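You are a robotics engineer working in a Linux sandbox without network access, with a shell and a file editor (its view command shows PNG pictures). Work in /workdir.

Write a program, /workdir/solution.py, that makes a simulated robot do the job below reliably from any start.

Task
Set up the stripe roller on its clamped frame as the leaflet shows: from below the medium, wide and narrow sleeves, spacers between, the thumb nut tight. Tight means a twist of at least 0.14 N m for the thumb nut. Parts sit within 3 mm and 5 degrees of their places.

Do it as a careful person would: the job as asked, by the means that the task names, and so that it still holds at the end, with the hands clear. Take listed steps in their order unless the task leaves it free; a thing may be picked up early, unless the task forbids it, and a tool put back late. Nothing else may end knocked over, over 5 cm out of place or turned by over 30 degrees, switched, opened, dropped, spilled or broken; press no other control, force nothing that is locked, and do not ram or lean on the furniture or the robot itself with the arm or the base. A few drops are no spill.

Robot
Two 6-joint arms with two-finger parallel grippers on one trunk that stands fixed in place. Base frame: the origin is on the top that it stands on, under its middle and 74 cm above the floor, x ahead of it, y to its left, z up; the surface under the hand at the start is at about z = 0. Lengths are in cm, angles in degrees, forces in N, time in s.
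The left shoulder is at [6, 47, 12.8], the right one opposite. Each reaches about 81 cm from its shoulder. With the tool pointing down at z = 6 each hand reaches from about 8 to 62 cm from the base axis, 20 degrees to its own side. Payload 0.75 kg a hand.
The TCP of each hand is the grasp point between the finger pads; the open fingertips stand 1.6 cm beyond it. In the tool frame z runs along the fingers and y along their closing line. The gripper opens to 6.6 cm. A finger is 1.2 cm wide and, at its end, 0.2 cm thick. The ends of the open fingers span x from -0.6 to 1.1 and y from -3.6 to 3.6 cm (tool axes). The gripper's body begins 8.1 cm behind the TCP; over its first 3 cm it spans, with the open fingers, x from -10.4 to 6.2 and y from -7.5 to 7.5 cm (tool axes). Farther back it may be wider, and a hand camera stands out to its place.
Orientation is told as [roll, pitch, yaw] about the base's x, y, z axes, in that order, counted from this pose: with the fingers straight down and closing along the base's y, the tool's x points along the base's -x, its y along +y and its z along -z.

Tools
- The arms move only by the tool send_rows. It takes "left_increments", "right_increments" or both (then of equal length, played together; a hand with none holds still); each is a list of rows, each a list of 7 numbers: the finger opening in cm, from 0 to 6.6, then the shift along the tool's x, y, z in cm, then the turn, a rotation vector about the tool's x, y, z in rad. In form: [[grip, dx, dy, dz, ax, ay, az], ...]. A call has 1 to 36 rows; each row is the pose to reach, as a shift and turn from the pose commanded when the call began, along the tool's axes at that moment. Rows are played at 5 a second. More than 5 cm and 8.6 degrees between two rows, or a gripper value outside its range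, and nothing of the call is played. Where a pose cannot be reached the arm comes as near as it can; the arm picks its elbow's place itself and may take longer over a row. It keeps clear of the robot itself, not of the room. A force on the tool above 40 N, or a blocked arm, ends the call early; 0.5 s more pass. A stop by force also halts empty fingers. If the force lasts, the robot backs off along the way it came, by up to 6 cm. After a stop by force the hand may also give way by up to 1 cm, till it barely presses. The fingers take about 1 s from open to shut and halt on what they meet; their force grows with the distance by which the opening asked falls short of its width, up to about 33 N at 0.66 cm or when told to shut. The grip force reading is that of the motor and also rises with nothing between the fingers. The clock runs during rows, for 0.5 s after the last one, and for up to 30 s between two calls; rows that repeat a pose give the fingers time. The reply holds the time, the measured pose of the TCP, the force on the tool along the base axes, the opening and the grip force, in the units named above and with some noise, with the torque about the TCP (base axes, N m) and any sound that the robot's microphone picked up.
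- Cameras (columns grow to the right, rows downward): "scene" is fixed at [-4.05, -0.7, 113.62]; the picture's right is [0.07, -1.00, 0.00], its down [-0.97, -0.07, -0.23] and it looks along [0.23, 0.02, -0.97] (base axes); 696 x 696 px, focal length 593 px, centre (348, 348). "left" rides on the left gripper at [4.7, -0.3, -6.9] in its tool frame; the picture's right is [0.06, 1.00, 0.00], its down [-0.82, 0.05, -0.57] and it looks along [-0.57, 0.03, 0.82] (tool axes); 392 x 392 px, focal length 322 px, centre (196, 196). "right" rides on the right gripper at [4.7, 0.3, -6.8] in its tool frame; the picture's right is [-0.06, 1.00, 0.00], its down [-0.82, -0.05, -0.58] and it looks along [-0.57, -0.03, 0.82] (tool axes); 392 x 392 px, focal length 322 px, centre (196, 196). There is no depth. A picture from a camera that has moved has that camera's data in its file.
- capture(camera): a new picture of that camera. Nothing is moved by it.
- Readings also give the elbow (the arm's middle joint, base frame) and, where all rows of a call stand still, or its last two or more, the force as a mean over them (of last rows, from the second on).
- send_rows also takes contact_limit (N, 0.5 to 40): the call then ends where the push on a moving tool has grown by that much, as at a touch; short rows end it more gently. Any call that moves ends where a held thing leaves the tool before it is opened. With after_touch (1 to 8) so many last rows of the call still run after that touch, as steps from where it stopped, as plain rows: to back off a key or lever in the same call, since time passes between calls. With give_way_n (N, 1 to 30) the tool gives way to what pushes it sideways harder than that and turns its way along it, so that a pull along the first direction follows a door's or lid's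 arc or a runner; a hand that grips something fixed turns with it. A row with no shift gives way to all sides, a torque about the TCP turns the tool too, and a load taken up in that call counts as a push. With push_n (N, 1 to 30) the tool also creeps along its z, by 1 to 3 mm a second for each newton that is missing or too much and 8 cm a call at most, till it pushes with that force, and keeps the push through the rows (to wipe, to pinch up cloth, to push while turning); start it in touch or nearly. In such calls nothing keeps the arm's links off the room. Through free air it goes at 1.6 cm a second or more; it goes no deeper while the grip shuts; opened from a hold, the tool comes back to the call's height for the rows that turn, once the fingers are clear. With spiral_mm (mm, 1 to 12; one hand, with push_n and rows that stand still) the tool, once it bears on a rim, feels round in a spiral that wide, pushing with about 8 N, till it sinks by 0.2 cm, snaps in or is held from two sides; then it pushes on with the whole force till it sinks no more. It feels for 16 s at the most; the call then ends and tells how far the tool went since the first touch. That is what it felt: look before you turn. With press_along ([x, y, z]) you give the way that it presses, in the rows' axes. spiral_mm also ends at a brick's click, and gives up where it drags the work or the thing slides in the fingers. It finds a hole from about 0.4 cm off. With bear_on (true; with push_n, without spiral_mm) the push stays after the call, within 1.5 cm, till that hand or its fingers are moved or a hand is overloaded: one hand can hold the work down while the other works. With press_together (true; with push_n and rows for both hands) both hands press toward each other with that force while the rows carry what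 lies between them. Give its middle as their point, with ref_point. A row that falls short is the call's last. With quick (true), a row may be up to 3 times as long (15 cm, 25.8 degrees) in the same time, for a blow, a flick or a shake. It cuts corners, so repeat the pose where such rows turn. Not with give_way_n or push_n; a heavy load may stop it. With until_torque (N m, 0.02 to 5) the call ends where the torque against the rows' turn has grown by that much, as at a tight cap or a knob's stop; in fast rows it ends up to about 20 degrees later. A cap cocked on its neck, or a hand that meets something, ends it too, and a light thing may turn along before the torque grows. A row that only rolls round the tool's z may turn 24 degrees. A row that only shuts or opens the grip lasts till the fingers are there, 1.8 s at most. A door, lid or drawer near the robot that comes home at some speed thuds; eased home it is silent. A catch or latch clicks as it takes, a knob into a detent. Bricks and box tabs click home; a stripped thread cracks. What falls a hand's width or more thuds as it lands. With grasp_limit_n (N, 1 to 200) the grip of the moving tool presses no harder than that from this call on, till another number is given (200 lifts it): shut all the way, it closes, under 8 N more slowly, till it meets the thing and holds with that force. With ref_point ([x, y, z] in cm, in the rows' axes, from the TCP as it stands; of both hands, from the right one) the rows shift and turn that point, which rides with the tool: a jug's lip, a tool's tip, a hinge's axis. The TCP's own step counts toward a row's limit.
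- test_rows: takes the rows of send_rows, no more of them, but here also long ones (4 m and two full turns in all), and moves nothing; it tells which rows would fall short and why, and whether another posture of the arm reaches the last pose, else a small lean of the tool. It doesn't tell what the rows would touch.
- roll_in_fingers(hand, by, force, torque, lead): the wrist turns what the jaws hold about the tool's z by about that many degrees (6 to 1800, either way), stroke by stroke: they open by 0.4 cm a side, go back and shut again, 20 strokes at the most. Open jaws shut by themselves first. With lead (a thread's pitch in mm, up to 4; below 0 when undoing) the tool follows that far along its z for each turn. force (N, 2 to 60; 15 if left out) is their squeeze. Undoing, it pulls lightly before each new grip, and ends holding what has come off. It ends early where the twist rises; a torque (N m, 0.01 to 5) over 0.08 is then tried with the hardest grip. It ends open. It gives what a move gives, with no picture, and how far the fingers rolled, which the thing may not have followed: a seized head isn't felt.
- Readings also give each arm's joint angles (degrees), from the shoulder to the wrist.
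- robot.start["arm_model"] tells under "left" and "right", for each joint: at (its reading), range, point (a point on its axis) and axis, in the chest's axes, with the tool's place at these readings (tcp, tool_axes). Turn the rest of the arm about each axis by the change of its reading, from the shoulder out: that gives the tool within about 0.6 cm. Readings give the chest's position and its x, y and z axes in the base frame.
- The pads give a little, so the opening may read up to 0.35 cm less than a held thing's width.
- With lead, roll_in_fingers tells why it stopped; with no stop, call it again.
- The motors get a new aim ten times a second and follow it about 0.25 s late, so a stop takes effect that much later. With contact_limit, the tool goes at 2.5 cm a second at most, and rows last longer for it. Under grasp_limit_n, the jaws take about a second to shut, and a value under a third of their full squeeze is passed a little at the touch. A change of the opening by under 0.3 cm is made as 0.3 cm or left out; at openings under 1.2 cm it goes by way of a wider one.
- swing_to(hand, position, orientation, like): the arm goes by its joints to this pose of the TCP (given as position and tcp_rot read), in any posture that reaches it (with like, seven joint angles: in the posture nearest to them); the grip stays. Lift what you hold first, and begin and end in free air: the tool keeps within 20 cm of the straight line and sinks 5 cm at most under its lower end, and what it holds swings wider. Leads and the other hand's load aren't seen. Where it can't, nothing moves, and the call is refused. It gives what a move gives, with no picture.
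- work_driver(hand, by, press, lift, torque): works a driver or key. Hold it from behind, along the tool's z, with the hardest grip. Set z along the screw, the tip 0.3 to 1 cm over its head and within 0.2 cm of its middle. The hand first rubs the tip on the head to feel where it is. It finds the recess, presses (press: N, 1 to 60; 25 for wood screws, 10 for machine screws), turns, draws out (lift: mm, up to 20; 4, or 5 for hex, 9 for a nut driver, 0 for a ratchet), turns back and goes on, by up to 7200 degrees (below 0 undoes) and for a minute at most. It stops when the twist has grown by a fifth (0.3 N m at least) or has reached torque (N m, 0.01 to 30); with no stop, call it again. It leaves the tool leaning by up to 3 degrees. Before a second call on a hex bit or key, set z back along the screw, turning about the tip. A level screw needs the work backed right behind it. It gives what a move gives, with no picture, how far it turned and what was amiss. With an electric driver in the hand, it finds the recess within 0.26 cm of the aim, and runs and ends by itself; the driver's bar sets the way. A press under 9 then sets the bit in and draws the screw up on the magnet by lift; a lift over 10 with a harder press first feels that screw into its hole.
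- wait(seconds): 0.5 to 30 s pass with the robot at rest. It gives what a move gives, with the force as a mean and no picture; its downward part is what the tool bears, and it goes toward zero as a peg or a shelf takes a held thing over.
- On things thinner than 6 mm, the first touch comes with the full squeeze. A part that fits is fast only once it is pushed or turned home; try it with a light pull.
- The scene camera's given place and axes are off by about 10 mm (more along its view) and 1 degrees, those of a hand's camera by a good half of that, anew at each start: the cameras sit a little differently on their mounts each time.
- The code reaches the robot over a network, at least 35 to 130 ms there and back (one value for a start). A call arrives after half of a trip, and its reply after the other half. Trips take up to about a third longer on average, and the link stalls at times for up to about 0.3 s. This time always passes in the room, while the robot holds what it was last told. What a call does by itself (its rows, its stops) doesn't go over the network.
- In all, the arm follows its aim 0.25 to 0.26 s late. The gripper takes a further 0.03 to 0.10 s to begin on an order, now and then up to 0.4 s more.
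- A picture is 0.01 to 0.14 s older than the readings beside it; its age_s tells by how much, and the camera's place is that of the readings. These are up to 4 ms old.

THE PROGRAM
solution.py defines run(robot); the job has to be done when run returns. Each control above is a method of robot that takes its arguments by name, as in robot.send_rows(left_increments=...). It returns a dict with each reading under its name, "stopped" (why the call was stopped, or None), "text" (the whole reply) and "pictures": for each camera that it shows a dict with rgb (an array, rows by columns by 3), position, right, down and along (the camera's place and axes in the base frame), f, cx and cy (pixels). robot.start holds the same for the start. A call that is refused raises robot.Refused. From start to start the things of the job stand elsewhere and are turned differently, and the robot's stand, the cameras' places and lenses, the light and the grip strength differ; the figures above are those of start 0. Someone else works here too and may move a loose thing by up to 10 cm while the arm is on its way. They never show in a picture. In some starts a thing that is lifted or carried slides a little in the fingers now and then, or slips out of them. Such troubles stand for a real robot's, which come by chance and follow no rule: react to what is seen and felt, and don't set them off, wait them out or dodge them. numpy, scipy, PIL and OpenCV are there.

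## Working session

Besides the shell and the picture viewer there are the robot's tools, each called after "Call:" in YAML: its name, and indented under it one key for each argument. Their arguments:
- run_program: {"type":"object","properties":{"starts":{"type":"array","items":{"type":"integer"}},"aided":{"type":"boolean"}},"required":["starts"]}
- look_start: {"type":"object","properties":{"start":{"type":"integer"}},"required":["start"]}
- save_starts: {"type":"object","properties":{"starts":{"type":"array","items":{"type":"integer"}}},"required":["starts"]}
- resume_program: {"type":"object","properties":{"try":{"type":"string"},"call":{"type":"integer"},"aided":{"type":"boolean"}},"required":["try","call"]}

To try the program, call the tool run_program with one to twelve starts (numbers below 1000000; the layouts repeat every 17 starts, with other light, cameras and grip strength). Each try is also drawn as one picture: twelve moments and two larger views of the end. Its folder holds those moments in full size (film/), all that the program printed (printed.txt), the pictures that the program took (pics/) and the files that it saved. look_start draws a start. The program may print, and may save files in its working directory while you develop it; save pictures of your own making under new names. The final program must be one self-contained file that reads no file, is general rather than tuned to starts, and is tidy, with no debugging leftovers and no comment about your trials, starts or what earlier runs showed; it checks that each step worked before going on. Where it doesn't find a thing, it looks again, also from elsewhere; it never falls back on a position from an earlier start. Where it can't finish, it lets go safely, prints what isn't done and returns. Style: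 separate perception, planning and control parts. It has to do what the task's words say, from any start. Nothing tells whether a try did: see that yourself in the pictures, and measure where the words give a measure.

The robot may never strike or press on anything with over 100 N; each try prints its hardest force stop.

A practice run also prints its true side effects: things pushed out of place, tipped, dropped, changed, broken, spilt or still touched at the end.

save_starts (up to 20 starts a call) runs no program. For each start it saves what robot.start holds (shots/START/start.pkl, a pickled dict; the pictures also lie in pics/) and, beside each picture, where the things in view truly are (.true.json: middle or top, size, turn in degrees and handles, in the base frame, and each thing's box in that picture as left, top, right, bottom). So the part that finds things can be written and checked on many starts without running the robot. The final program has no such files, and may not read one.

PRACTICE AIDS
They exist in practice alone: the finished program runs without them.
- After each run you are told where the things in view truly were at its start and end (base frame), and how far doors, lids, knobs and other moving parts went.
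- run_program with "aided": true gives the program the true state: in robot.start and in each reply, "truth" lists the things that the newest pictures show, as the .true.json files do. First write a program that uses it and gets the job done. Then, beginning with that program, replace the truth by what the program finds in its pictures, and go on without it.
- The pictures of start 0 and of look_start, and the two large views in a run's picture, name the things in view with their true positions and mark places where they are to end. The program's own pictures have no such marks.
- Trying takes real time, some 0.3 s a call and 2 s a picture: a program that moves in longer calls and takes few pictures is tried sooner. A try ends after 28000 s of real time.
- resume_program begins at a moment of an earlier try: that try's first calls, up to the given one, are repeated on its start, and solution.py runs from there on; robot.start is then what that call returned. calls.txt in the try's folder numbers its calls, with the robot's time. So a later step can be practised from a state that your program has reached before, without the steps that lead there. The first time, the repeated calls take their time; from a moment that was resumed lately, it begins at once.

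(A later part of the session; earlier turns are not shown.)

```bash
cd /workdir/dev; cat src/50*
```

```text
# ======================================================================== planning: arm and room

class Trouble(Exception):
    """A step did not work out; the job may try it again."""


def gap_to_walls(points):
    return min((points[..., :2] - ROOM[0]).min(), (ROOM[1] - points[..., :2]).min())


class Linkage:
    """One arm's links. Its angles are swing, lift, elbow bend, forearm roll, wrist pitch and spin."""

    def __init__(self, model, chest):
        points = np.array([*model["point"], model["tcp"]]) + chest
        self.shoulder = points[1]
        self.upper, self.fore, self.hand = np.linalg.norm(np.diff(points[[1, 3, 5, 7]], axis=0), axis=1)
        self.inward = -np.sign(self.shoulder[1])

    def bearing(self, point):
        return np.arctan2(point[1] - self.shoulder[1], point[0] - self.shoulder[0])

    def wrist(self, tool):
        """Swing, level distance and rise from the shoulder to the wrist."""
        x, y, rise = tool.p - self.hand * tool.axis - self.shoulder
        return np.array([np.arctan2(y, x), np.hypot(x, y), rise])

    def with_wrist(self, swing, away, rise, axes):
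        return Pose(self.shoulder + away * heading(swing) + rise * UP + self.hand * axes[:, 2], axes)

    def angles(self, tool):
        swing, away, rise = self.wrist(tool)
        a, b = self.upper, self.fore
        bend = np.arccos(np.clip((away ** 2 + rise ** 2 - a * a - b * b) / (2 * a * b), -1, 1))
        lift = np.arctan2(rise, away) + np.arctan2(b * np.sin(bend), a + b * np.cos(bend))
        w = (about_z(swing) @ about_y(np.pi / 2 - lift + bend)).T @ tool.R
        return np.array([swing, lift, bend, np.arctan2(w[1, 2], w[0, 2]),
                         np.arccos(np.clip(w[2, 2], -1, 1)), np.arctan2(w[2, 1], -w[2, 0])])

    def chain(self, angles):
        """Each joint's axis and a point on it, and the tool's pose."""
        swing, lift, bend, roll, pitch, spin = angles
        upper = about_z(swing) @ about_y(np.pi / 2 - lift)
        fore = upper @ about_y(bend) @ about_z(roll)
        tool = fore @ about_y(pitch) @ about_z(spin)
        elbow = self.shoulder + self.upper * upper[:, 2]
        wrist = elbow + self.fore * fore[:, 2]
        return (np.array([UP, -upper[:, 1], upper[:, 1], fore[:, 2], fore[:, 1], tool[:, 2]]),
                np.array([self.shoulder, self.shoulder, elbow, wrist, wrist, wrist]),
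                Pose(wrist + self.hand * tool[:, 2], tool))

    def pose(self, angles):
        return self.chain(angles)[2]

    def ease(self, tool):
        """How far a pose is from the arm's limits, in about cm; below zero it is out of reach."""
        swing, away, rise = self.wrist(tool)
        _, lift, _, roll, pitch, spin = self.angles(tool) / DEG
        elbow_corner = self.shoulder + self.upper * np.cos((lift + 11.3) * DEG) * heading(swing)
        swing *= self.inward / DEG
        degrees = min(swing + 50, 140 - swing, lift - 11, 130 - lift, 150 - abs(roll),
                      pitch - 18, 121 - pitch, 150 - abs(spin))
        return min(self.upper + self.fore - 0.15 - np.hypot(away, rise), away - 12, degrees / 4,
                   gap_to_walls(elbow_corner) - 5.5)


def lattice(corners, step):
    """Points over a parallelogram, its sides included."""
    a, b = corners[1] - corners[0], corners[3] - corners[0]
    u, v = (np.linspace(0, 1, int(np.linalg.norm(side) / step) + 2) for side in (a, b))
    return (corners[0] + u[:, None, None] * a + v[:, None] * b).reshape(-1, 3)


def balls(points, radius=0.0):
    return np.column_stack([points, np.full(len(points), radius)])


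def box_balls(pose, box, step):
    corners = box_corners(*box)
    faces = ([1, 3, 7, 5], [0, 1, 3, 2], [4, 5, 7, 6], [0, 1, 5, 4], [2, 3, 7, 6], [0, 2, 6, 4])
    return balls(pose.place(np.unique(np.vstack([lattice(corners[f], step) for f in faces]).round(2), axis=0)))


def cylinder_balls(pose, radius, low, high):
    return balls(np.vstack([cylinder_hull(pose, radius, h, h)[:12]
                            for h in np.linspace(low, high, int(high - low) + 2)]))


def rod_balls(start, end, radius):
    return balls(np.linspace(start, end, int(2 * np.linalg.norm(end - start) / max(radius, 1)) + 2), radius)


def arm_balls(linkage, tool, width):
    _, (shoulder, _, elbow, wrist, *_), _ = linkage.chain(linkage.angles(tool))
    return np.vstack([box_balls(tool, box, 2.5) for box in (*HAND_BOXES, *finger_boxes(width))]
                     + [rod_balls(shoulder, elbow, 6), rod_balls(elbow, wrist, LINK_RADIUS)])


@lru_cache(maxsize=None)
def finger_boxes(width):
    cuts = (0, 0.8, 1.8, 3, 4.5, 6.5, 9.7)
    pieces = [np.vstack([finger_slice(side, width, back) for back in backs])
              for side in (-1, 1) for backs in zip(cuts, cuts[1:])]
    return np.array([[np.maximum(piece.min(0), -3.0 - 9 * UP - [0, 9, 0]), piece.max(0)] for piece in pieces])


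def gap_to_boxes(points, radii, boxes):
    if not len(points):
        return np.inf
    out = np.maximum(boxes[:, 0] - points[:, None], points[:, None] - boxes[:, 1])
    return (np.linalg.norm(np.maximum(out, 0), axis=2) + np.minimum(out.max(2), 0) - radii[:, None]).min()


def gap_to_segment(things, start, end):
    rest, along = things[:, :3] - start, unit(end - start)
    rest -= np.clip(rest @ along, 0, np.linalg.norm(end - start))[:, None] * along
    return (np.linalg.norm(rest, axis=1) - things[:, 3]).min()


@dataclass
class Room:
    """What is known to stand on the table."""
    frame: Pose = None
    leaflet: Pose = None
    loose: dict = field(default_factory=dict)     # part: pose
    fitted: list = field(default_factory=list)

    def shift(self, by):
        self.frame, self.leaflet = (pose and pose.shifted(by) for pose in (self.frame, self.leaflet))
        self.loose = {part: pose.shifted(by * [1, 1, 0]) for part, pose in self.loose.items()}

    def hulls(self):
        """Corners of the things that hide or mimic loose parts in a picture."""
        hulls = [self.leaflet.place(leaflet_page())] if self.leaflet else []
        if self.frame:
            hulls += [self.frame.place(box_corners(*box)) for box in (BOARD, POST, HANDLE)]
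            hulls += [part_hull(part, self.frame.shifted(part.seat * UP)) for part in self.fitted]
        return hulls

    def obstacles(self):
        """Balls (x, y, z, radius) over the surfaces of all things, by thing."""
        things = {part: cylinder_balls(pose, part.radius, 0, part.height) for part, pose in self.loose.items()}
        things["trunk"] = np.vstack([rod_balls(0 * UP, 70 * UP, 3.0), cylinder_balls(Pose(), *TRUNK_FOOT)])
        if self.leaflet:
            page = leaflet_page()
            back = page + [[LEAFLET_DEPTH, 0, 0], [LEAFLET_DEPTH, 0, 0], [0, 0, 0], [0, 0, 0]]
            things["leaflet"] = balls(self.leaflet.place(np.vstack([lattice(page, 2), lattice(back, 3)])), 1.0)
        if self.frame:
            things["frame"] = np.vstack([box_balls(self.frame, box, 1.2) for box in (BOARD, POST, HANDLE, *WIRES)])
            things["roller"] = np.vstack(
                [rod_balls(self.frame.place(2 * UP), self.frame.place((ROD_TIP - ROD_RADIUS) * UP), ROD_RADIUS)]
                + [cylinder_balls(self.frame, part.radius, part.seat, part.seat + part.height) for part in self.fitted])
        return things


class Space:
    """How much room one arm has. The fingers and what they hold may touch the thing named `beside`."""

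    def __init__(self, linkage, obstacles, width=OPEN, load=None, beside=None):
        foot = Pose(linkage.shoulder * [1, 1, 0])
        obstacles = dict(obstacles, foot=np.vstack([cylinder_balls(foot, *size) for size in ARM_FOOT]))
        self.linkage = linkage
        self.balls = np.vstack(list(obstacles.values()))
        self.is_beside = np.concatenate([np.full(len(b), name == beside) for name, b in obstacles.items()])
        self.is_foot = np.concatenate([np.full(len(b), name == "foot") for name, b in obstacles.items()])
        self.fingers = finger_boxes(round(width, 1))
        self.load = load
        self.body = np.array(HAND_BOXES)
        self.corners = np.vstack([box_corners(*box) for box in HAND_BOXES])

    def gap(self, tool):
        """Least gap to anything; that of the hand's body counts less, as its place is less sure."""
        points, radii = tool.local(self.balls[:, :3]), self.balls[:, 3]
        near = np.linalg.norm(points + 9 * UP, axis=1) < 19 + radii
        apart = near & ~self.is_beside
        corners = tool.place(self.corners)
        gaps = [gap_to_boxes(points[near], radii[near], self.body) - 0.4,
                gap_to_boxes(points[apart], radii[apart], self.fingers),
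                corners[:, 2].min() - 0.4, gap_to_walls(corners)]
        if self.load:
            part, grip = self.load
            box = np.array([[[-part.radius, -part.radius, 0], [part.radius, part.radius, part.height]]])
            gaps.append(gap_to_boxes(grip.local(points[apart]), radii[apart], box))
        _, (_, _, elbow, wrist, *_), _ = self.linkage.chain(self.linkage.angles(tool))
        return min(*gaps, gap_to_segment(self.balls[~self.is_foot], elbow, wrist) - LINK_RADIUS)

    def merit(self, tools):
        """How good some poses are, by their room and reach; None if one will not do."""
        ease = min(self.linkage.ease(tool) for tool in tools)
        gap = min(self.gap(tool) for tool in tools) if ease > 0 else -1
        if gap < 0:
            return None
        return -1.5 * max(0, 1.5 - gap) ** 2 - 0.1 * max(0, 3 - gap) - 0.08 * max(0, 3 - ease) ** 2


# ======================================================================== planning: ways and poses

def steps_between(a, b, length, angle):
    return max(1, int(np.ceil(max(np.linalg.norm(b.p - a.p) / length,
                                  np.linalg.norm(turn_vector(b.R @ a.R.T)) / angle))))


def line(a, b, length=2.0, angle=5 * DEG):
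    count = steps_between(a, b, length, angle)
    return [a.towards(b, (k + 1) / count) for k in range(count)]


def arc(linkage, a, b):
    """Poses from a to b that swing round the shoulder."""
    start, end = linkage.wrist(a), linkage.wrist(b)
    first, last = Pose(start, about_z(-start[0]) @ a.R), Pose(end, about_z(-end[0]) @ b.R)

    def at(share):
        own = first.towards(last, share)
        return linkage.with_wrist(*own.p, about_z(own.p[0]) @ own.R)

    count = sum(steps_between(at(s), at(s + 0.25), 2.8, 6 * DEG) for s in np.arange(4) / 4)
    return [at((k + 1) / count) for k in range(count)]


def route(space, start, goal):
    """The best way from start to goal: straight; up, round the shoulder and down; or by a detour."""
    linkage = space.linkage

    def raised(tool, level, pull):
        swing, away, rise = linkage.wrist(tool)
        higher = rise + max(0, level - tool.p[2])
        most = np.sqrt(max((linkage.upper + linkage.fore - 1.5) ** 2 - higher ** 2, 0))
        away = min(away, most) if higher > rise else away
        return [linkage.with_wrist(swing, r, higher, tool.R) for r in (away, max(away - pull, min(away, 20)))]

    def ways():
        yield line(start, goal)
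        for pull, level in product((0, 10, 22), (0, 18, 24, 30, 36)):
            (a, b), (d, c) = raised(start, level, pull), raised(goal, level, pull)
            yield line(start, a) + line(a, b) + arc(linkage, b, c) + line(c, d) + line(d, goal)
        dice = np.random.default_rng(0)
        for count in range(300):
            if lowest < 12 + count / 2:
                return
            a, c = (backed(tool, dice.uniform(0, 8)).shifted(dice.uniform(0, 16) * dice.random() * UP)
                    for tool in (start, goal))
            direct = arc(linkage, a, c)
            b = direct[dice.integers(len(direct))].shifted([*dice.normal(0, 6, 2), dice.uniform(0, 10)])
            yield line(start, a) + arc(linkage, a, b) + arc(linkage, b, c) + line(c, goal)

    if space.gap(goal) < -0.8 or linkage.ease(goal) < -0.8:
        raise Trouble("the arm has no room where it has to go")
    ends = min(space.gap(start), space.gap(goal))
    least_ease = min(0, linkage.ease(start), linkage.ease(goal)) - 0.1
    best, lowest = None, np.inf
    for way in ways():
        cost = 0.15 * len(way)
        for tool in way:
            if cost >= lowest:
                break
            gap = space.gap(tool)
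            blocked = gap < min(ends, 0.3) - 0.3 or linkage.ease(tool) < least_ease
            cost += np.inf if blocked else max(0, 3 - gap) ** 2 + 20 * max(0, 1 - gap) ** 2
        if cost < lowest:
            best, lowest = way, cost
    if best is None:
        raise Trouble("there is no free way for the arm")
    return best


def parked(linkage):
    return linkage.with_wrist(0, 28, 32, tool_axes(0, 20 * DEG))


def grasp(part, place, azimuth, tilt):
    """The tool's pose that pinches an upright part. The nut is taken on the wrist's axis."""
    axes = tool_axes(azimuth, tilt)
    tip = FINGERTIP * UP if part is NUT and tilt < 10 * DEG else FINGERTIP
    return Pose(place + part.grip_height * UP - axes @ tip, axes)


def backed(tool, distance):
    return tool.shifted(-distance * tool.axis)


def aimed(mount, point, azimuth, tilt, distance):
    """The tool's pose that has its camera look at a point from a distance."""
    axes = tool_axes(azimuth, tilt)
    return Pose(point - axes @ mount.place(distance * UP), axes)


def best_of(options, judge):
    """The (merit, choice) of the best among (bonus, option) pairs, or None.

    The judge gives an option's (merit, choice), where merit is 0 at best, or None if it will not do.
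    """
    best = None
    for bonus, option in sorted(options, key=lambda pair: -pair[0]):
        if best and best[0] >= bonus - 0.03:
            break
        verdict = judge(option)
        if verdict and verdict[0] is not None and (not best or verdict[0] + bonus > best[0]):
            best = verdict[0] + bonus, verdict[1]
    return best


def azimuths(linkage, point, most):
    """Directions for the hand at a point, with a bonus for those in line with the arm."""
    return [(-0.35 * aside ** 2, linkage.bearing(point) + aside) for aside in np.arange(-most, most + 1, 10) * DEG]


STANDOFF = 10.0


def plan_pick(linkage, obstacles, part, place, tilt):
    """Merit and azimuth of the best way to take an upright part from the table, or to put it there."""
    space = Space(linkage, obstacles, part.opening, beside=part)

    def judge(azimuth):
        tool = grasp(part, place, azimuth, tilt)
        tools = [backed(tool, d) for d in (0, 2, 5, STANDOFF)] + [tool.shifted(h * UP) for h in (3, 8)]
        return space.merit(tools), azimuth

    return best_of(azimuths(linkage, place, 120), judge)


def lowest_release(space, seat, tool_at):
    """The lowest height over its seat down to which the hand can follow a part along the rod."""
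    for height in np.arange(seat, ROD_TIP, 0.5)[::-1]:
        tool = tool_at(height)
        if space.linkage.ease(tool) < 0 or min(space.gap(tool), space.gap(backed(tool, 3))) < 0.6:
            return height + 0.5
    return seat


def plan_fitting(linkage, obstacles, part, frame, tilt):
    """Merit and azimuth of the best way to put a part on the rod."""
    space = Space(linkage, obstacles, part.release, beside="roller")

    def judge(azimuth):
        def tool_at(height):
            return grasp(part, frame.place(height * UP), azimuth, tilt)

        merit = space.merit([tool_at(ROD_TIP + (0.5 if part is NUT else 1.5)), tool_at(part.entry)])
        if merit is None:
            return None
        fall = lowest_release(space, part.seat, tool_at) - part.seat
        return (merit - 0.2 * fall, azimuth) if fall <= max(0, part.entry - part.seat - 4) else None

    return best_of(azimuths(linkage, frame.p, 60), judge)


def plan_watch(linkage, mount, obstacles, point, other_azimuth=None, nearest=18, best_tilt=42 * DEG):
    """A pose from which a hand's camera sees a point from the side, if asked across another view."""
    space = Space(linkage, obstacles)
    screens = np.vstack([thing for name, thing in obstacles.items() if name not in ("roller", "other")])
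    screens = screens[np.linalg.norm((screens[:, :3] - point)[:, :2], axis=1) > 4]

    def judge(tool):
        merit = space.merit([tool])
        sight = gap_to_segment(screens, point, tool.place(mount.p))
        return None if merit is None else (merit - 0.3 * np.clip(3 - sight, 0, 3) ** 2, tool)

    options = [(bonus - 0.08 * distance - 3 * (tilt - best_tilt) ** 2
                + (0 if other_azimuth is None else 1.5 * abs(np.sin(azimuth - other_azimuth))),
                aimed(mount, point, azimuth, tilt, distance))
               for (bonus, azimuth), tilt, distance
               in product(azimuths(linkage, point, 50), np.array([10, 22, 32, 42, 50]) * DEG,
                          nearest + np.array([0, 3, 7]))]
    best = best_of(options, judge)
    if not best:
        raise Trouble("there is no place to watch the rod from")
    return best[1]


@dataclass
class Plan:
    """Which hand takes a part and how it stands at both ends; the second is the rod, or a place on the table."""
    side: str
    tilt: float
    pick_azimuth: float
    put_azimuth: float
    place: np.ndarray = None


def leans(sides, part, failed=()):
    """Hands and tilts, with a bonus for the handiest and against those of plans that failed.

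    The nut is turned by the wrist, which has to be near upright.
    """
    tilts = {t: -0.5 * t for t in (0, 2, 4, 6)} if part is NUT else {
        t: -0.0015 * (t - 28) ** 2 for t in (12, 20, 28, 35, 42)}
    return [(bonus - sum(0.4 + 0.6 * (plan.tilt == tilt * DEG) for plan in failed if plan.side == side),
             (side, tilt * DEG)) for side in sides for tilt, bonus in tilts.items()]


def best_fitting(linkages, room, part):
    """Merit and (side, tilt) of the best way to put a part on the rod, wherever it comes from."""
    others = {name: thing for name, thing in room.obstacles().items() if name is not part}

    def judge(option):
        put = plan_fitting(linkages[option[0]], others, part, room.frame, option[1])
        return put and (put[0], option)

    return best_of(leans(linkages, part), judge)


def plan_part(linkages, room, part, failed):
    """The plan that takes a part straight to the rod, or None if there is no good one."""
    obstacles = room.obstacles()
    others = {name: thing for name, thing in obstacles.items() if name is not part}

    def judge(option):
        side, tilt = option
        pick = plan_pick(linkages[side], obstacles, part, room.loose[part].p, tilt)
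        put = pick and plan_fitting(linkages[side], others, part, room.frame, tilt)
        return put and (pick[0] + put[0], Plan(side, tilt, pick[1], put[1]))

    best, ideal = best_of(leans(linkages, part, failed), judge), part is NUT and best_fitting(linkages, room, part)
    return best[1] if best and not (ideal and best[0] < ideal[0] - 1.5) else None


def free_spots(obstacles):
    """Places on the table, with a bonus for the roomy ones."""
    things = np.vstack(list(obstacles.values()))
    spots = [np.array([x, y, 0.0]) for x, y in product(range(10, 46, 4), range(-28, 29, 4))]
    return [(0.2 * min(10, np.linalg.norm((things[:, :3] - spot)[:, :2], axis=1).min()) - 0.02 * abs(spot[1]), spot)
            for spot in spots]


def plan_setting_down(linkage, obstacles, part, holding):
    """Place and azimuth at which a hand can stand its part on the table; `holding` gives its pose for them."""
    space = Space(linkage, obstacles, part.opening)

    def judge(option):
        tool = holding(*option)
        return space.merit([tool, tool.shifted(5 * UP), backed(tool, 7)]), option

    best = best_of([(roomy + bonus, (spot, azimuth)) for roomy, spot in free_spots(obstacles)
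                    for bonus, azimuth in azimuths(linkage, spot, 30)[::3]], judge)
    if not best:
        raise Trouble(f"there is no place to set the {part.name} down")
    return best[1]


def plan_relay(linkages, room, part, failed):
    """The plan that sets a part down where it can be taken to the rod from."""
    obstacles = room.obstacles()
    others = {name: thing for name, thing in obstacles.items() if name is not part}
    fitting = best_fitting(linkages, room, part)
    if not fitting:
        raise Trouble(f"no hand can put the {part.name} on the rod")
    taker, taker_tilt = fitting[1]
    spots = free_spots(others)

    def judge(option):
        side, tilt = option
        pick = plan_pick(linkages[side], obstacles, part, room.loose[part].p, tilt)

        def judge_spot(spot):
            take = plan_pick(linkages[taker], others, part, spot, taker_tilt)
            put = take and plan_pick(linkages[side], others, part, spot, tilt)
            return put and (take[0] + put[0], Plan(side, tilt, pick[1], put[1], spot))

        best = pick and best_of(spots, judge_spot)
        return best and (pick[0] + best[0] - 2, best[1])

    best = best_of(leans(linkages, None, failed), judge)
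    if not best:
        raise Trouble(f"no hand can take the {part.name} from where it is")
    return best[1]
```

```bash
cd /workdir/dev; cat src/60*
```

```text
# ======================================================================== control: the arms

JOINT_ERRORS = np.array([0.3, 0.5, 0.5, 1.5, 1.2, 3.5]) * DEG    # how far the readings may be off
FRICTION = np.array([0.32, 0.62, 0.6, 0, 0, 0]) * DEG            # how far a moving joint trails its aim
MOST_SAG = np.array([0.8, 2.2, 2.4, 4.5, 2.0, 3.5]) * DEG        # and how far its load may draw it off


class Link:
    """The line to the robot; it keeps the last readings."""

    def __init__(self, robot):
        self.robot, self.readings = robot, robot.start

    def call(self, name, **arguments):
        try:
            self.readings = getattr(self.robot, name)(**arguments)
        except self.robot.Refused as refusal:
            raise Trouble(f"the robot refused {name}: {refusal}") from refusal
        return self.readings

    def picture(self, camera):
        return self.robot.capture(camera=camera)["pictures"][camera]


class Arm:
    """One arm with its hand and camera.

    Poses are true ones, as far as the camera has shown how the joints' readings are off.
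    """

    def __init__(self, link, side):
        start = link.readings
        self.link, self.side = link, side
        self.linkage = Linkage(start["arm_model"][side], np.array(start["chest position"]))
        self.mount = self.read.inverse() @ camera_pose(start["pictures"][side])
        self.aim, self.grip = self.read, OPEN
        self.sag = np.zeros(6)
        self.offsets, self.doubt = np.zeros(6), np.diag(JOINT_ERRORS ** 2)
        self.learned_at = self.linkage.angles(self.read)
        self.load = None      # (part, its pose in the tool's frame)
        self.frame = None     # the roller's frame as this arm's camera saw it last

    def reading(self, name):
        return np.array(self.link.readings[f"{self.side}_{name}"])

    @property
    def read(self):
        turned = Rotation.from_euler("xyz", self.reading("tcp_rot"), degrees=True).as_matrix()
        return Pose(self.reading("position"), turned @ FINGERS_DOWN)

    @property
    def tool(self):
        return self.linkage.pose(self.linkage.angles(self.read) + self.offsets)

    @property
    def width(self):
        return float(self.reading("grip_width"))

    @property
    def twist(self):
        """The torque, in N m, against a clockwise turn of the wrist."""
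        return float(-self.reading("ft_torque") @ self.read.axis)

    @property
    def spin_angle(self):
        return self.linkage.angles(self.aim)[5]

    @property
    def behind(self):
        return self.linkage.angles(self.aim) - self.linkage.angles(self.read)

    @property
    def trail(self):
        """The share of friction in how far each joint is behind its aim."""
        return np.clip(self.behind - self.sag, -FRICTION, FRICTION)

    @property
    def held(self):
        return self.tool @ self.load[1]

    @property
    def azimuth(self):
        x, y, _ = self.tool.R[:, 1]
        return np.arctan2(-x, y)

    def holding(self, place, azimuth):
        """The tool's pose that holds its part upright at a place."""
        held = self.held
        spin = about_z(azimuth - self.azimuth) @ turn_onto(held.axis, UP)
        return self.tool.turned(spin, held.p).shifted(place - held.p)

    # ---- moving

    def play(self, rows, aim, **options):
        """Play rows that end at an aim. Tells why the hand did not get there, if it did not."""
        reply = self.link.call("send_rows", **{f"{self.side}_increments": rows}, **options)
        self.aim = self.read if reply["stopped"] else aim
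        if not reply["stopped"] and "out of reach" in reply["text"]:
            self.aim = self.linkage.pose(self.linkage.angles(self.read) + self.sag + self.trail)
            if np.linalg.norm(self.aim.p - aim.p) > 1:
                return "the pose is out of reach"
        return reply["stopped"]

    def send(self, aims, **options):
        steps = [self.aim.inverse() @ aim for aim in aims]
        rows = [[float(v) for v in (self.grip, *step.p, *turn_vector(step.R))] for step in steps]
        return self.play(rows, aims[-1], **options)

    def follow(self, way, free=True):
        """Move along poses, leading each joint by its friction and its sag, which a move through free air shows."""
        for first in range(0, len(way), 34):
            angles, trail = self.linkage.angles(self.read), self.trail
            aims, last = [], angles
            for tool in way[first:first + 34]:
                goal = self.linkage.angles(tool) - self.offsets
                trail = np.where(np.abs(goal - last) > 0.03 * DEG, np.sign(goal - last) * FRICTION, trail)
                aims.append(self.linkage.pose(goal + self.sag + trail))
                last = goal
            aims = [step for a, b in zip([self.aim] + aims, aims) for step in line(a, b, 4.5, 8 * DEG)]
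            for part in range(0, len(aims), 36):
                stopped = self.send(aims[part:part + 36])
                if stopped:
                    return stopped
            if free:
                moved = np.abs(self.linkage.angles(self.read) - angles) > 1.5 * DEG
                self.sag = np.clip(self.behind - np.where(moved, trail, self.trail), -MOST_SAG, MOST_SAG)
        return None

    def move(self, way, free=True):
        stopped = self.follow(way, free)
        if stopped:
            raise Trouble(f"the {self.side} arm was stopped: {stopped}")

    def settle(self, goal, sideways, vertical, tries=5):
        """Go straight to a pose and work off what is left at the fingertips, within two tolerances."""
        aim = goal
        for _ in range(tries):
            self.move(line(self.tool, aim, 1.0))
            miss = self.tool.place(FINGERTIP) - goal.place(FINGERTIP)
            if np.hypot(*miss[:2]) < sideways and abs(miss[2]) < vertical:
                break
            aim = goal.shifted(miss[2] * UP) if abs(miss[2]) < 0.7 * vertical else goal

    def lower(self, top, depth, step):
        """Go straight down from a pose, step by step, and tell whether nothing was in the way."""
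        count = int(np.ceil(depth / step))
        for k in range(count):
            goal = top.shifted(-(k + 1) / count * depth * UP)
            self.move(line(self.tool, goal, 0.7), free=k == 0 and step < 0.35)
            if self.tool.place(FINGERTIP)[2] - goal.place(FINGERTIP)[2] > 0.45 + 0.1 * step:
                return False
        return True

    def spin(self, to, step=23 * DEG, **options):
        """Turn the last joint alone to an angle. Tells why it did not get there, if it did not."""
        by = to - self.spin_angle
        turns = np.linspace(0, by, int(abs(by) / step) + 2)[1:]
        rows = [[self.grip, 0.0, 0.0, 0.0, 0.0, 0.0, float(angle)] for angle in turns]
        return self.play(rows, self.aim @ Pose(R=about_z(by)), **options)

    def set_grip(self, opening, **options):
        self.grip = opening
        self.send([self.aim] * 2, **options)

    def grips(self, part):
        return self.grip == 0 and abs(self.width - part.grip_width + 0.1) < 0.45

    # ---- seeing

    def look(self):
        view = View(self.link.picture(self.side), self.tool @ self.mount)
        return view.without(finger_hulls(self.tool, self.width))

    def find_mount(self):
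        """Correct the camera's place on the hand by where it sees the fingers."""
        view = View(self.link.picture(self.side), self.tool @ self.mount)
        fit = fit_shape(view, fingers_shape(self.width), Guess(self.tool, 0.45, 0.4 * DEG, 0.4 * DEG, (4.7, 0, -6.9)))
        if not fit or fit.support < 0.55:
            return False
        self.mount = fit.pose.inverse() @ view.pose
        return True

    def learn(self, fit, height, facing=None):
        """Learn the joints' offsets from a thing that stands upright with its pivot at a known height.

        A pose for `facing` tells how it is turned. Gives the thing's pose as it then appears.
        """
        angles, before = self.linkage.angles(self.read), self.tool
        moved = min(1.0, np.linalg.norm(angles - self.learned_at) / (40 * DEG))
        self.doubt, self.learned_at = self.doubt + np.diag(moved * (0.15 * JOINT_ERRORS + 0.05 * DEG) ** 2), angles
        axes, points, _ = self.linkage.chain(angles + self.offsets)
        effect = np.vstack([np.cross(axes, fit.pivot - points)[:, 2], axes.T])
        miss = np.array([height - fit.pivot[2], *turn_vector((facing or upright(fit.pose)).R @ fit.pose.R.T)])
        noise = 4 * fit.covariance[2:, 2:] + np.diag([0.3, 0.5 * DEG, 0.5 * DEG, 1.2 * DEG if facing else 9]) ** 2
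        weight = np.linalg.inv(effect @ self.doubt @ effect.T + noise)
        if miss @ weight @ miss < 30:
            gain = self.doubt @ effect.T @ weight
            self.offsets = self.offsets + gain @ miss
            self.doubt = self.doubt - gain @ effect @ self.doubt
        return self.tool @ before.inverse() @ fit.pose

    @property
    def tilt_doubt(self):
        """How far the true upright may be from the one that this arm reckons with."""
        axes = self.linkage.chain(self.linkage.angles(self.read))[0][:, :2]
        return float(np.sqrt(np.linalg.eigvalsh(axes.T @ self.doubt @ axes).max() + (1.0 * DEG) ** 2))
```

```bash
cd /workdir/dev; cat src/70*
```

```text
# ======================================================================== control: the job

STROKE = 165 * DEG      # the wrist turns the nut from this far one way to as far the other way
NUT_CLEAR = 4.6         # the opening at which the fingers pass round the nut
HARDEST = 200           # the grasp limit that is none
TIGHT = 0.22            # N m over the free running twist; 0.14 are asked for


def fused(offsets):
    """The weighted mean of (offset, covariance) pairs, and its spread in the worst level direction."""
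    weights = [np.linalg.inv(covariance) for _, covariance in offsets]
    covariance = np.linalg.inv(sum(weights))
    mean = covariance @ sum(w @ offset for w, (offset, _) in zip(weights, offsets))
    return mean, float(np.sqrt(np.linalg.eigvalsh(covariance[:2, :2]).max()))


def fit_target(view, roller, fitted, part, height, held):
    """From a fit of the whole roller, a closer one of the rod or the tube that a part has to go over."""
    screens = [(part_shape(part), held)]
    if part is ORANGE_CAP:
        shape, guess = Shape([(ROD_SECTION, None)]), Guess(roller.pose, (0.2, 0.2, 0.05), 0.1 * DEG, pivot=height * UP)
        screens.append((stack_shape(fitted), roller.pose))
    elif part.entry == TUBE_TOP:
        shape, guess = stack_shape(fitted[1:]), Guess(roller.pose, (0.2, 0.2, 0.05), 1 * DEG, pivot=height * UP)
    else:
        return roller
    fit = fit_shape(view, shape, guess, screens)
    if not fit or fit.support < 0.4:
        return replace(roller, covariance=roller.covariance + np.diag([0.2, 0.2, 0, 0, 0, 0]) ** 2)
    if part is ORANGE_CAP:
        fit.covariance[3:, 3:] += (1 * DEG) ** 2 * np.eye(3)
    return fit


def offset_between(view, held, roller, height):
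    """Shift and turn that bring the held part upright onto the roller's axis at a height, with covariance."""
    goal = roller.pose.place(height * UP)
    offset = np.concatenate([goal - held.pose.p, np.cross(held.pose.axis, roller.pose.axis)])
    covariance = 2 * (held.covariance_at(held.pose.p) + roller.covariance_at(goal))
    distance = np.linalg.norm(goal - view.pose.p)
    depth = np.outer(*[unit((goal - view.pose.p) * [1, 1, 0.5])] * 2)
    covariance[:3, :3] += (0.035 * distance) ** 2 * depth + np.diag([0.02, 0.02, 0.05]) ** 2
    covariance[3:, 3:] += (0.3 * DEG) ** 2 * np.eye(3) + (1.2 * DEG) ** 2 * (np.eye(3) - depth)
    return offset, covariance


class Job:
    def __init__(self, robot):
        self.link = Link(robot)
        self.arms = {side: Arm(self.link, side) for side in ("left", "right")}
        self.room = Room()
        self.scene_error = np.zeros(3)

    def other(self, arm):
        return self.arms["left" if arm.side == "right" else "right"]

    # ---- getting about

    def obstacles(self, arm):
        other = self.other(arm)
        return dict(self.room.obstacles(), other=arm_balls(other.linkage, other.tool, OPEN) + [0, 0, 0, 1.5])

    def travel(self, arm, goal, beside=None):
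        space = Space(arm.linkage, self.obstacles(arm), arm.width, arm.load, beside)
        arm.move(route(space, arm.tool, goal))

    def park(self):
        for arm in self.arms.values():
            if np.linalg.norm(arm.tool.p - parked(arm.linkage).p) > 3:
                self.travel(arm, parked(arm.linkage))

    # ---- finding things

    def without_robot(self, view):
        hulls = [cylinder_hull(Pose(), *TRUNK_FOOT)]
        for arm in self.arms.values():
            hulls += [cylinder_hull(Pose(arm.linkage.shoulder * [1, 1, 0]), *size) for size in ARM_FOOT]
        return view.without(hulls)

    def survey(self, picture=None):
        """Bring the room up to date from the scene camera."""
        picture = picture or self.link.picture("scene")
        view = self.without_robot(View(picture, camera_pose(picture).shifted(-self.scene_error)))
        room = self.room
        room.leaflet = room.leaflet or find_leaflet(view)
        if not room.frame:
            fit = find_frame(view.without(room.hulls()))
            room.frame = fit and upright(fit.pose)
        view = view.without(room.hulls(), 0)
        lost = []
        for part in LEAFLET_ORDER[len(room.fitted):]:
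            fit = part in room.loose and fit_standing(view, part, room.loose[part].p, 0.6)
            if fit:
                view = view.without([part_hull(part, fit.pose)], 1)
                room.loose[part] = Pose(fit.pose.p * [1, 1, 0])
            else:
                lost.append(part)
        room.loose.update({part: Pose(fit.pose.p * [1, 1, 0]) for part, fit in find_parts(view, lost).items()})

    def sight_frame(self, arm, spread):
        """Look at the roller from where the hand is, and note where it is for this arm."""
        guess = Guess(arm.frame or self.room.frame, (spread, spread, 0.6), arm.tilt_doubt, 2.5 * DEG, 12 * UP)
        fit = fit_shape(arm.look(), roller_shape(self.room.fitted), guess)
        if not fit or fit.support < 0.45:
            raise Trouble(f"the {arm.side} hand's camera does not find the frame")
        arm.frame = upright(arm.learn(fit, 12, self.room.frame), 12)

    def get_ready(self):
        self.survey(self.link.readings["pictures"]["scene"])
        self.park()
        self.room = Room()
        self.survey()
        if not self.room.frame:
            raise Trouble("the frame is not to be seen")
        for arm in self.arms.values():
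            arm.set_grip(OPEN)
            arm.find_mount()
            self.travel(arm, plan_watch(arm.linkage, arm.mount, self.obstacles(arm), self.room.frame.place(10 * UP),
                                        nearest=28, best_tilt=25 * DEG))
            self.sight_frame(arm, 1.8)
        error = self.room.frame.p - np.mean([arm.frame.p for arm in self.arms.values()], 0)
        self.scene_error = self.room.frame.p * UP + error * [1, 1, 0]
        self.room.shift(-self.scene_error)

    # ---- taking a part

    def sight_part(self, arm, part, place, spread):
        """Where a part stands, by the hand's camera."""
        guess = Guess(Pose(place), (spread, spread, min(spread, 0.6)), arm.tilt_doubt, pivot=part.grip_height * UP)
        fit = fit_shape(arm.look(), part_shape(part), guess)
        if not is_clear(fit):
            raise Trouble(f"the {part.name} is not where it was")
        place = upright(arm.learn(fit, part.grip_height), part.grip_height).p
        self.room.loose[part] = Pose(place * [1, 1, 0])
        return place

    def sight_load(self, arm, view, shift=0.3, tilt=3 * DEG):
        """Fit the held part in its own hand's view."""
        part, _ = arm.load
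        guess = Guess(arm.held, shift, tilt, pivot=part.grip_height * UP)
        fit = fit_shape(view, part_shape(part), guess)
        if not is_clear(fit):
            raise Trouble(f"the {part.name} does not sit in the fingers as it should")
        arm.load = part, arm.tool.inverse() @ fit.pose
        return fit

    def pick(self, arm, part, azimuth, tilt):
        place = self.room.loose[part].p
        arm.grip = part.opening
        self.travel(arm, backed(grasp(part, place, azimuth, tilt), STANDOFF))
        place = self.sight_part(arm, part, place, 1.3)
        arm.settle(backed(grasp(part, place, azimuth, tilt), 3.5), 0.3, 0.5)
        place = self.sight_part(arm, part, place, 0.4)
        arm.settle(grasp(part, place, azimuth, tilt), 0.15, 0.2)
        place = self.sight_part(arm, part, place, 0.2)
        goal = grasp(part, place, azimuth, tilt)
        if np.linalg.norm(goal.p - arm.tool.p) > 0.18:
            arm.settle(goal, 0.12, 0.15)
        in_hand = arm.tool.inverse() @ Pose(place)
        arm.set_grip(0.0)
        if not arm.grips(part):
            raise Trouble(f"the fingers did not close on the {part.name}")
        arm.load = part, in_hand
        del self.room.loose[part]
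        arm.move(line(arm.tool, arm.tool.shifted(3 * UP), 0.8))
        self.sight_load(arm, arm.look())

    def put_down(self, arm, place, azimuth):
        part = arm.load[0]
        goal = arm.holding(place, azimuth)
        self.travel(arm, goal.shifted(5 * UP))
        self.sight_load(arm, arm.look())
        goal = arm.holding(place, azimuth)
        arm.settle(goal.shifted(UP), 0.3, 0.3)
        arm.move(line(arm.tool, goal.shifted(-0.25 * UP), 0.3), free=False)
        self.let_go(arm)
        self.room.loose[part] = Pose(place)

    def let_go(self, arm):
        arm.set_grip(arm.load[0].release)
        arm.load = None
        arm.move(line(arm.tool, backed(arm.tool, 7), 1.2))

    # ---- putting a part on the rod

    def watch(self, arm, azimuth, height, across):
        """Set the other hand's camera on the roller, clear of where this arm is going to work."""
        part, watcher, frame = arm.load[0], self.other(arm), self.room.frame
        tilt = angle_between(arm.tool.axis, -UP)
        tools = [grasp(part, frame.place(h * UP), azimuth, tilt) for h in (height + 4, height, part.seat)]
        if part is NUT:
            tools += [tools[1] @ Pose(R=about_z(angle)) for angle in np.arange(1, 8) * 45 * DEG]
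        sweep = np.vstack([arm_balls(arm.linkage, tool, OPEN) for tool in tools])
        obstacles = dict(self.room.obstacles(), other=sweep + [0, 0, 0, 1.5])
        point = frame.place((max(height, 8) - 0.5) * UP)
        self.travel(watcher, plan_watch(watcher.linkage, watcher.mount, obstacles, point, across))

    def offset_by_watcher(self, arm, height, spread):
        """The held part's offset by the other hand's camera, in a list that is empty if it does not see enough."""
        part, watcher = arm.load[0], self.other(arm)
        shape, roller = part_shape(part), roller_shape(self.room.fitted)
        pivot = min(height, ROD_TIP) * UP
        view = watcher.look()
        across = Pose(watcher.frame.p - arm.frame.p)
        guess = Guess(watcher.frame, spread, watcher.tilt_doubt, 1.5 * DEG, pivot)
        stack = fit_shape(view.without(finger_hulls(across @ arm.tool, arm.width), 6), roller, guess,
                          [(shape, across @ arm.held)])
        if not stack or stack.support < 0.45:
            return []
        across = Pose(stack.pivot - arm.frame.place(pivot))
        view = view.without(finger_hulls(across @ arm.tool, arm.width), 4)
        held = fit_shape(view, shape, Guess(across @ arm.held, 0.45, 1.5 * DEG), [(roller, stack.pose)])
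        if not is_clear(held):
            return []
        watcher.frame = upright(watcher.learn(stack, pivot[2]), pivot[2])
        return [offset_between(view, held, fit_target(view, stack, self.room.fitted, part, height, held.pose), height)]

    def offset_by_holder(self, arm, height):
        """The same by the holding hand's camera."""
        part, view = arm.load[0], arm.look()
        held = self.sight_load(arm, view)
        if part is TUBE:
            return []
        guess = Guess(arm.frame, 0.4, 0.8 * DEG, 1.5 * DEG, min(height, ROD_TIP) * UP)
        stack = fit_shape(view, roller_shape(self.room.fitted), guess, [(part_shape(part), held.pose)])
        if not stack or stack.support < 0.5:
            return []
        return [offset_between(view, held, fit_target(view, stack, self.room.fitted, part, height, held.pose), height)]

    def measure(self, arm, height, tolerance=np.inf):
        """Shift and turn that the held part needs to be on the roller's axis at a height, by both hands' cameras."""
        offsets = self.offset_by_holder(arm, height) + self.offset_by_watcher(arm, height, 0.4)
        if not offsets or fused(offsets)[1] > tolerance:
            self.watch(arm, arm.azimuth, height, self.other(arm).azimuth)
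            offsets += self.offset_by_watcher(arm, height, 0.7)
        if not offsets:
            raise Trouble(f"neither hand sees the {arm.load[0].name} at the roller")
        offset = fused(offsets)[0]
        arm.frame = Pose(arm.held.p + offset[:3] - height * UP, arm.frame.R)
        return offset

    def line_up(self, arm, height, tolerance):
        """Bring the held part onto the roller's axis at a height; gives the tool's pose for that."""
        for _ in range(5):
            offset = self.measure(arm, height, 1.6 * tolerance)
            goal = arm.tool.turned(turn(offset[3:]), arm.held.p).shifted(offset[:3])
            near = np.linalg.norm(offset[:3] * [1, 1, 0.3]) < 4 * tolerance and np.linalg.norm(offset[3:]) < 2 * DEG
            arm.settle(goal, tolerance, min(0.4, 2.5 * tolerance))
            if near:
                return goal
        raise Trouble(f"the {arm.load[0].name} could not be lined up")

    def bring_over(self, arm, azimuth):
        """Carry the held part to a little over what it has to fit."""
        part = arm.load[0]
        goal = arm.holding(arm.frame.place((ROD_TIP + 1.4) * UP), azimuth)
        self.travel(arm, goal.shifted((0.8 if part is NUT else 1.5) * UP))
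        self.watch(arm, azimuth, ROD_TIP - 0.7, azimuth)
        self.sight_frame(self.other(arm), 0.7)
        arm.settle(goal, 0.3, 0.4)
        goal = self.line_up(arm, ROD_TIP + 1, 0.2)
        if part.entry < ROD_TIP and not arm.lower(goal, ROD_TIP + 0.3 - part.entry, 3):
            raise Trouble(f"the {part.name} did not pass over the rod")
        if part is TUBE:
            self.watch(arm, azimuth, part.entry, azimuth)
            self.offset_by_watcher(arm, part.entry, 0.7)

    def enter(self, arm):
        """Get the held part started on what it has to fit; gives the tool's pose and the part's height then."""
        part = arm.load[0]
        for _ in range(5):
            goal = self.line_up(arm, part.entry + 0.35, 0.08)
            if arm.lower(goal, 1.1, 0.28):
                miss = self.measure(arm, part.entry - 0.75)
                if miss[2] > -0.35 and np.hypot(*miss[:2]) < 0.8:
                    return goal.shifted((miss[2] - 1.1) * UP), part.entry - 0.75
            arm.settle(goal.shifted(0.2 * UP), 0.3, 0.25)
        raise Trouble(f"the {part.name} does not go on")

    def put_on(self, arm, azimuth):
        part, frame = arm.load[0], self.room.frame
        self.bring_over(arm, azimuth)
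        goal, height = self.enter(arm)
        space = Space(arm.linkage, self.room.obstacles(), part.release, beside="roller")
        lowest = lowest_release(space, part.seat, lambda h: arm.tool.shifted(frame.place(h * UP) - arm.held.p))
        arm.lower(goal, max(0.01, height - lowest - 0.1), 0.5 if part is ORANGE_CAP else 1.5)
        self.let_go(arm)
        self.check_seat(arm, part)
        self.room.fitted.append(part)

    def height_on_roller(self, arm, part):
        """How high a part sits over its seat, by a hand's camera; None if it is not seen near there."""
        view, shape, roller = arm.look(), part_shape(part), roller_shape(self.room.fitted)
        guess = Guess(arm.frame, 0.5, arm.tilt_doubt, 1.5 * DEG, part.seat * UP)
        stack = fit_shape(view, roller, guess, [(shape, arm.frame.shifted(part.seat * UP))])
        if not stack or stack.support < 0.45:
            raise Trouble("the roller is not to be seen")
        guess = Guess(stack.pose @ Pose((part.seat + 0.5) * UP), (0.1, 0.1, 0.33), 1 * DEG)
        fit = fit_shape(view, shape, guess, [(roller, stack.pose)])
        arm.frame = upright(arm.learn(stack, part.seat, self.room.frame), part.seat)
        return stack.pose.local(fit.pose.p)[2] - part.seat if is_clear(fit) else None

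    def check_seat(self, arm, part):
        room = replace(self.room, fitted=self.room.fitted + [part])
        point = self.room.frame.place(max(part.seat, 9) * UP)
        obstacles = self.obstacles(arm) | room.obstacles()
        goal = plan_watch(arm.linkage, arm.mount, obstacles, point)
        arm.move(route(Space(arm.linkage, obstacles, arm.width), arm.tool, goal))
        height = self.height_on_roller(arm, part)
        if height is None or abs(height) > (0.25 if part is NUT else 0.55):
            raise Trouble(f"the {part.name} is not on its seat")

    # ---- screwing the nut down

    def start_thread(self, arm):
        """Set the nut on the rod's tip and turn it, till it holds against a pull."""
        start = arm.spin_angle
        for _ in range(4):
            goal = self.line_up(arm, ROD_TIP + 0.35, 0.08)
            arm.lower(goal, 0.9, 0.3)
            stopped = arm.spin(STROKE, 12 * DEG, until_torque=0.15)
            low = arm.tool
            arm.move(line(low, low.shifted(0.9 * UP), 0.3), free=False)
            rise = arm.tool.p[2] - low.p[2]
            if rise < 0.3 and not stopped:
                arm.move([arm.tool.shifted(-0.05 * UP)], free=False)
                return
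            arm.settle(low.shifted(1.2 * UP), 0.3, 0.3)
            arm.spin(start)
        raise Trouble("the thumb nut does not take the thread")

    def regrip_nut(self, arm, spin, force):
        """Let go of the nut, turn the wrist back and take the nut anew, on the wrist's axis."""
        arm.set_grip(NUT_CLEAR)
        arm.load = None
        arm.spin(spin)
        wanted = (FINGERTIP[2] + NUT.grip_height - 0.05) * UP
        for _ in range(4):
            fit = fit_shape(arm.look(), part_shape(NUT), Guess(Pose(arm.tool.place(wanted)), 0.4, 2 * DEG))
            if not is_clear(fit):
                raise Trouble("the thumb nut is not to be seen on the rod")
            miss = fit.pose.p - arm.tool.place(wanted)
            if np.hypot(*miss[:2]) < 0.2 and abs(miss[2]) < 0.22:
                break
            arm.settle(arm.tool.shifted(miss), 0.12, 0.15, tries=3)
        arm.set_grip(0.0, grasp_limit_n=force)
        if not arm.grips(NUT):
            raise Trouble("the fingers did not close on the thumb nut")

    def tighten(self, arm, free_twist):
        """Turn the nut on in small steps with the hardest grip, and tell whether it came tight."""
        self.regrip_nut(arm, -STROKE / 2, HARDEST)
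        width = arm.width
        for _ in range(14):
            stopped = arm.spin(arm.spin_angle + 3 * DEG)
            if arm.twist > free_twist + TIGHT:
                return True
            if stopped or arm.width < width - 0.1:
                break
        return False

    def screw_down(self, arm):
        """Run the nut down stroke by stroke, and tighten it."""
        free_twists = [0.06]
        for _ in range(14):
            self.regrip_nut(arm, -STROKE, 15)
            if not arm.spin(STROKE, 14 * DEG, until_torque=0.08):
                free_twists.append(arm.twist)
            elif self.tighten(arm, np.median(free_twists)):
                arm.set_grip(NUT_CLEAR)
                arm.spin(0.0)
                arm.move(line(arm.tool, backed(arm.tool, 3.5), 1.2))
                return
        raise Trouble("the thumb nut does not come tight")

    def screw_on(self, arm, azimuth):
        self.bring_over(arm, azimuth)
        self.start_thread(arm)
        self.screw_down(arm)
        self.check_seat(self.other(arm), NUT)
        self.room.fitted.append(NUT)

    # ---- the whole job

    def withdraw(self, arm):
        """Open the fingers and back them off from whatever they are at."""
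        arm.set_grip(min(OPEN, arm.width + 1.5), grasp_limit_n=HARDEST)
        arm.load = None
        if arm.tool.p[2] < ROD_TIP + 5:
            arm.follow(line(arm.tool, backed(arm.tool, 5), 1.2))

    def set_aside(self, arm):
        """Lift the held part clear and stand it on the table."""
        part = arm.load[0]
        off_rod = np.hypot(*(arm.held.p - arm.frame.p)[:2]) > 3
        arm.follow(line(arm.tool, arm.tool.shifted((2 if off_rod else max(0.5, ROD_TIP + 1.5 - arm.held.p[2])) * UP), 1))
        self.travel(self.other(arm), parked(self.other(arm).linkage))
        place, azimuth = plan_setting_down(arm.linkage, self.obstacles(arm), part, arm.holding)
        self.put_down(arm, place, azimuth)

    def clear_hands(self):
        for arm in self.arms.values():
            if arm.load and arm.grips(arm.load[0]):
                self.set_aside(arm)
            else:
                self.withdraw(arm)

    def fit(self, part, tried):
        linkages = {side: arm.linkage for side, arm in self.arms.items()}
        for _ in range(3):
            self.park()
            self.survey()
            if part not in self.room.loose:
                raise Trouble(f"the {part.name} is not to be seen")
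            plan = plan_part(linkages, self.room, part, tried) or plan_relay(linkages, self.room, part, tried)
            tried.append(plan)
            arm = self.arms[plan.side]
            self.pick(arm, part, plan.pick_azimuth, plan.tilt)
            if plan.place is None:
                return (self.screw_on if part is NUT else self.put_on)(arm, plan.put_azimuth)
            self.put_down(arm, plan.place, plan.put_azimuth)
            tried.pop()
        raise Trouble(f"the {part.name} cannot be brought to the rod")

    def run(self):
        self.get_ready()
        self.go_on()

    def go_on(self):
        for part in LEAFLET_ORDER[len(self.room.fitted):]:
            tried = []
            for tries_left in range(3, -1, -1):
                try:
                    self.fit(part, tried)
                    break
                except Trouble as trouble:
                    print("Trying again:" if tries_left else "Giving up:", trouble)
                    self.clear_hands()
            else:
                raise Trouble(f"the {part.name} and what follows it")
        self.park()


def run(robot):
    try:
        Job(robot).run()
        print("Done.")
    except Trouble as trouble:
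        print("Not done:", trouble)
```

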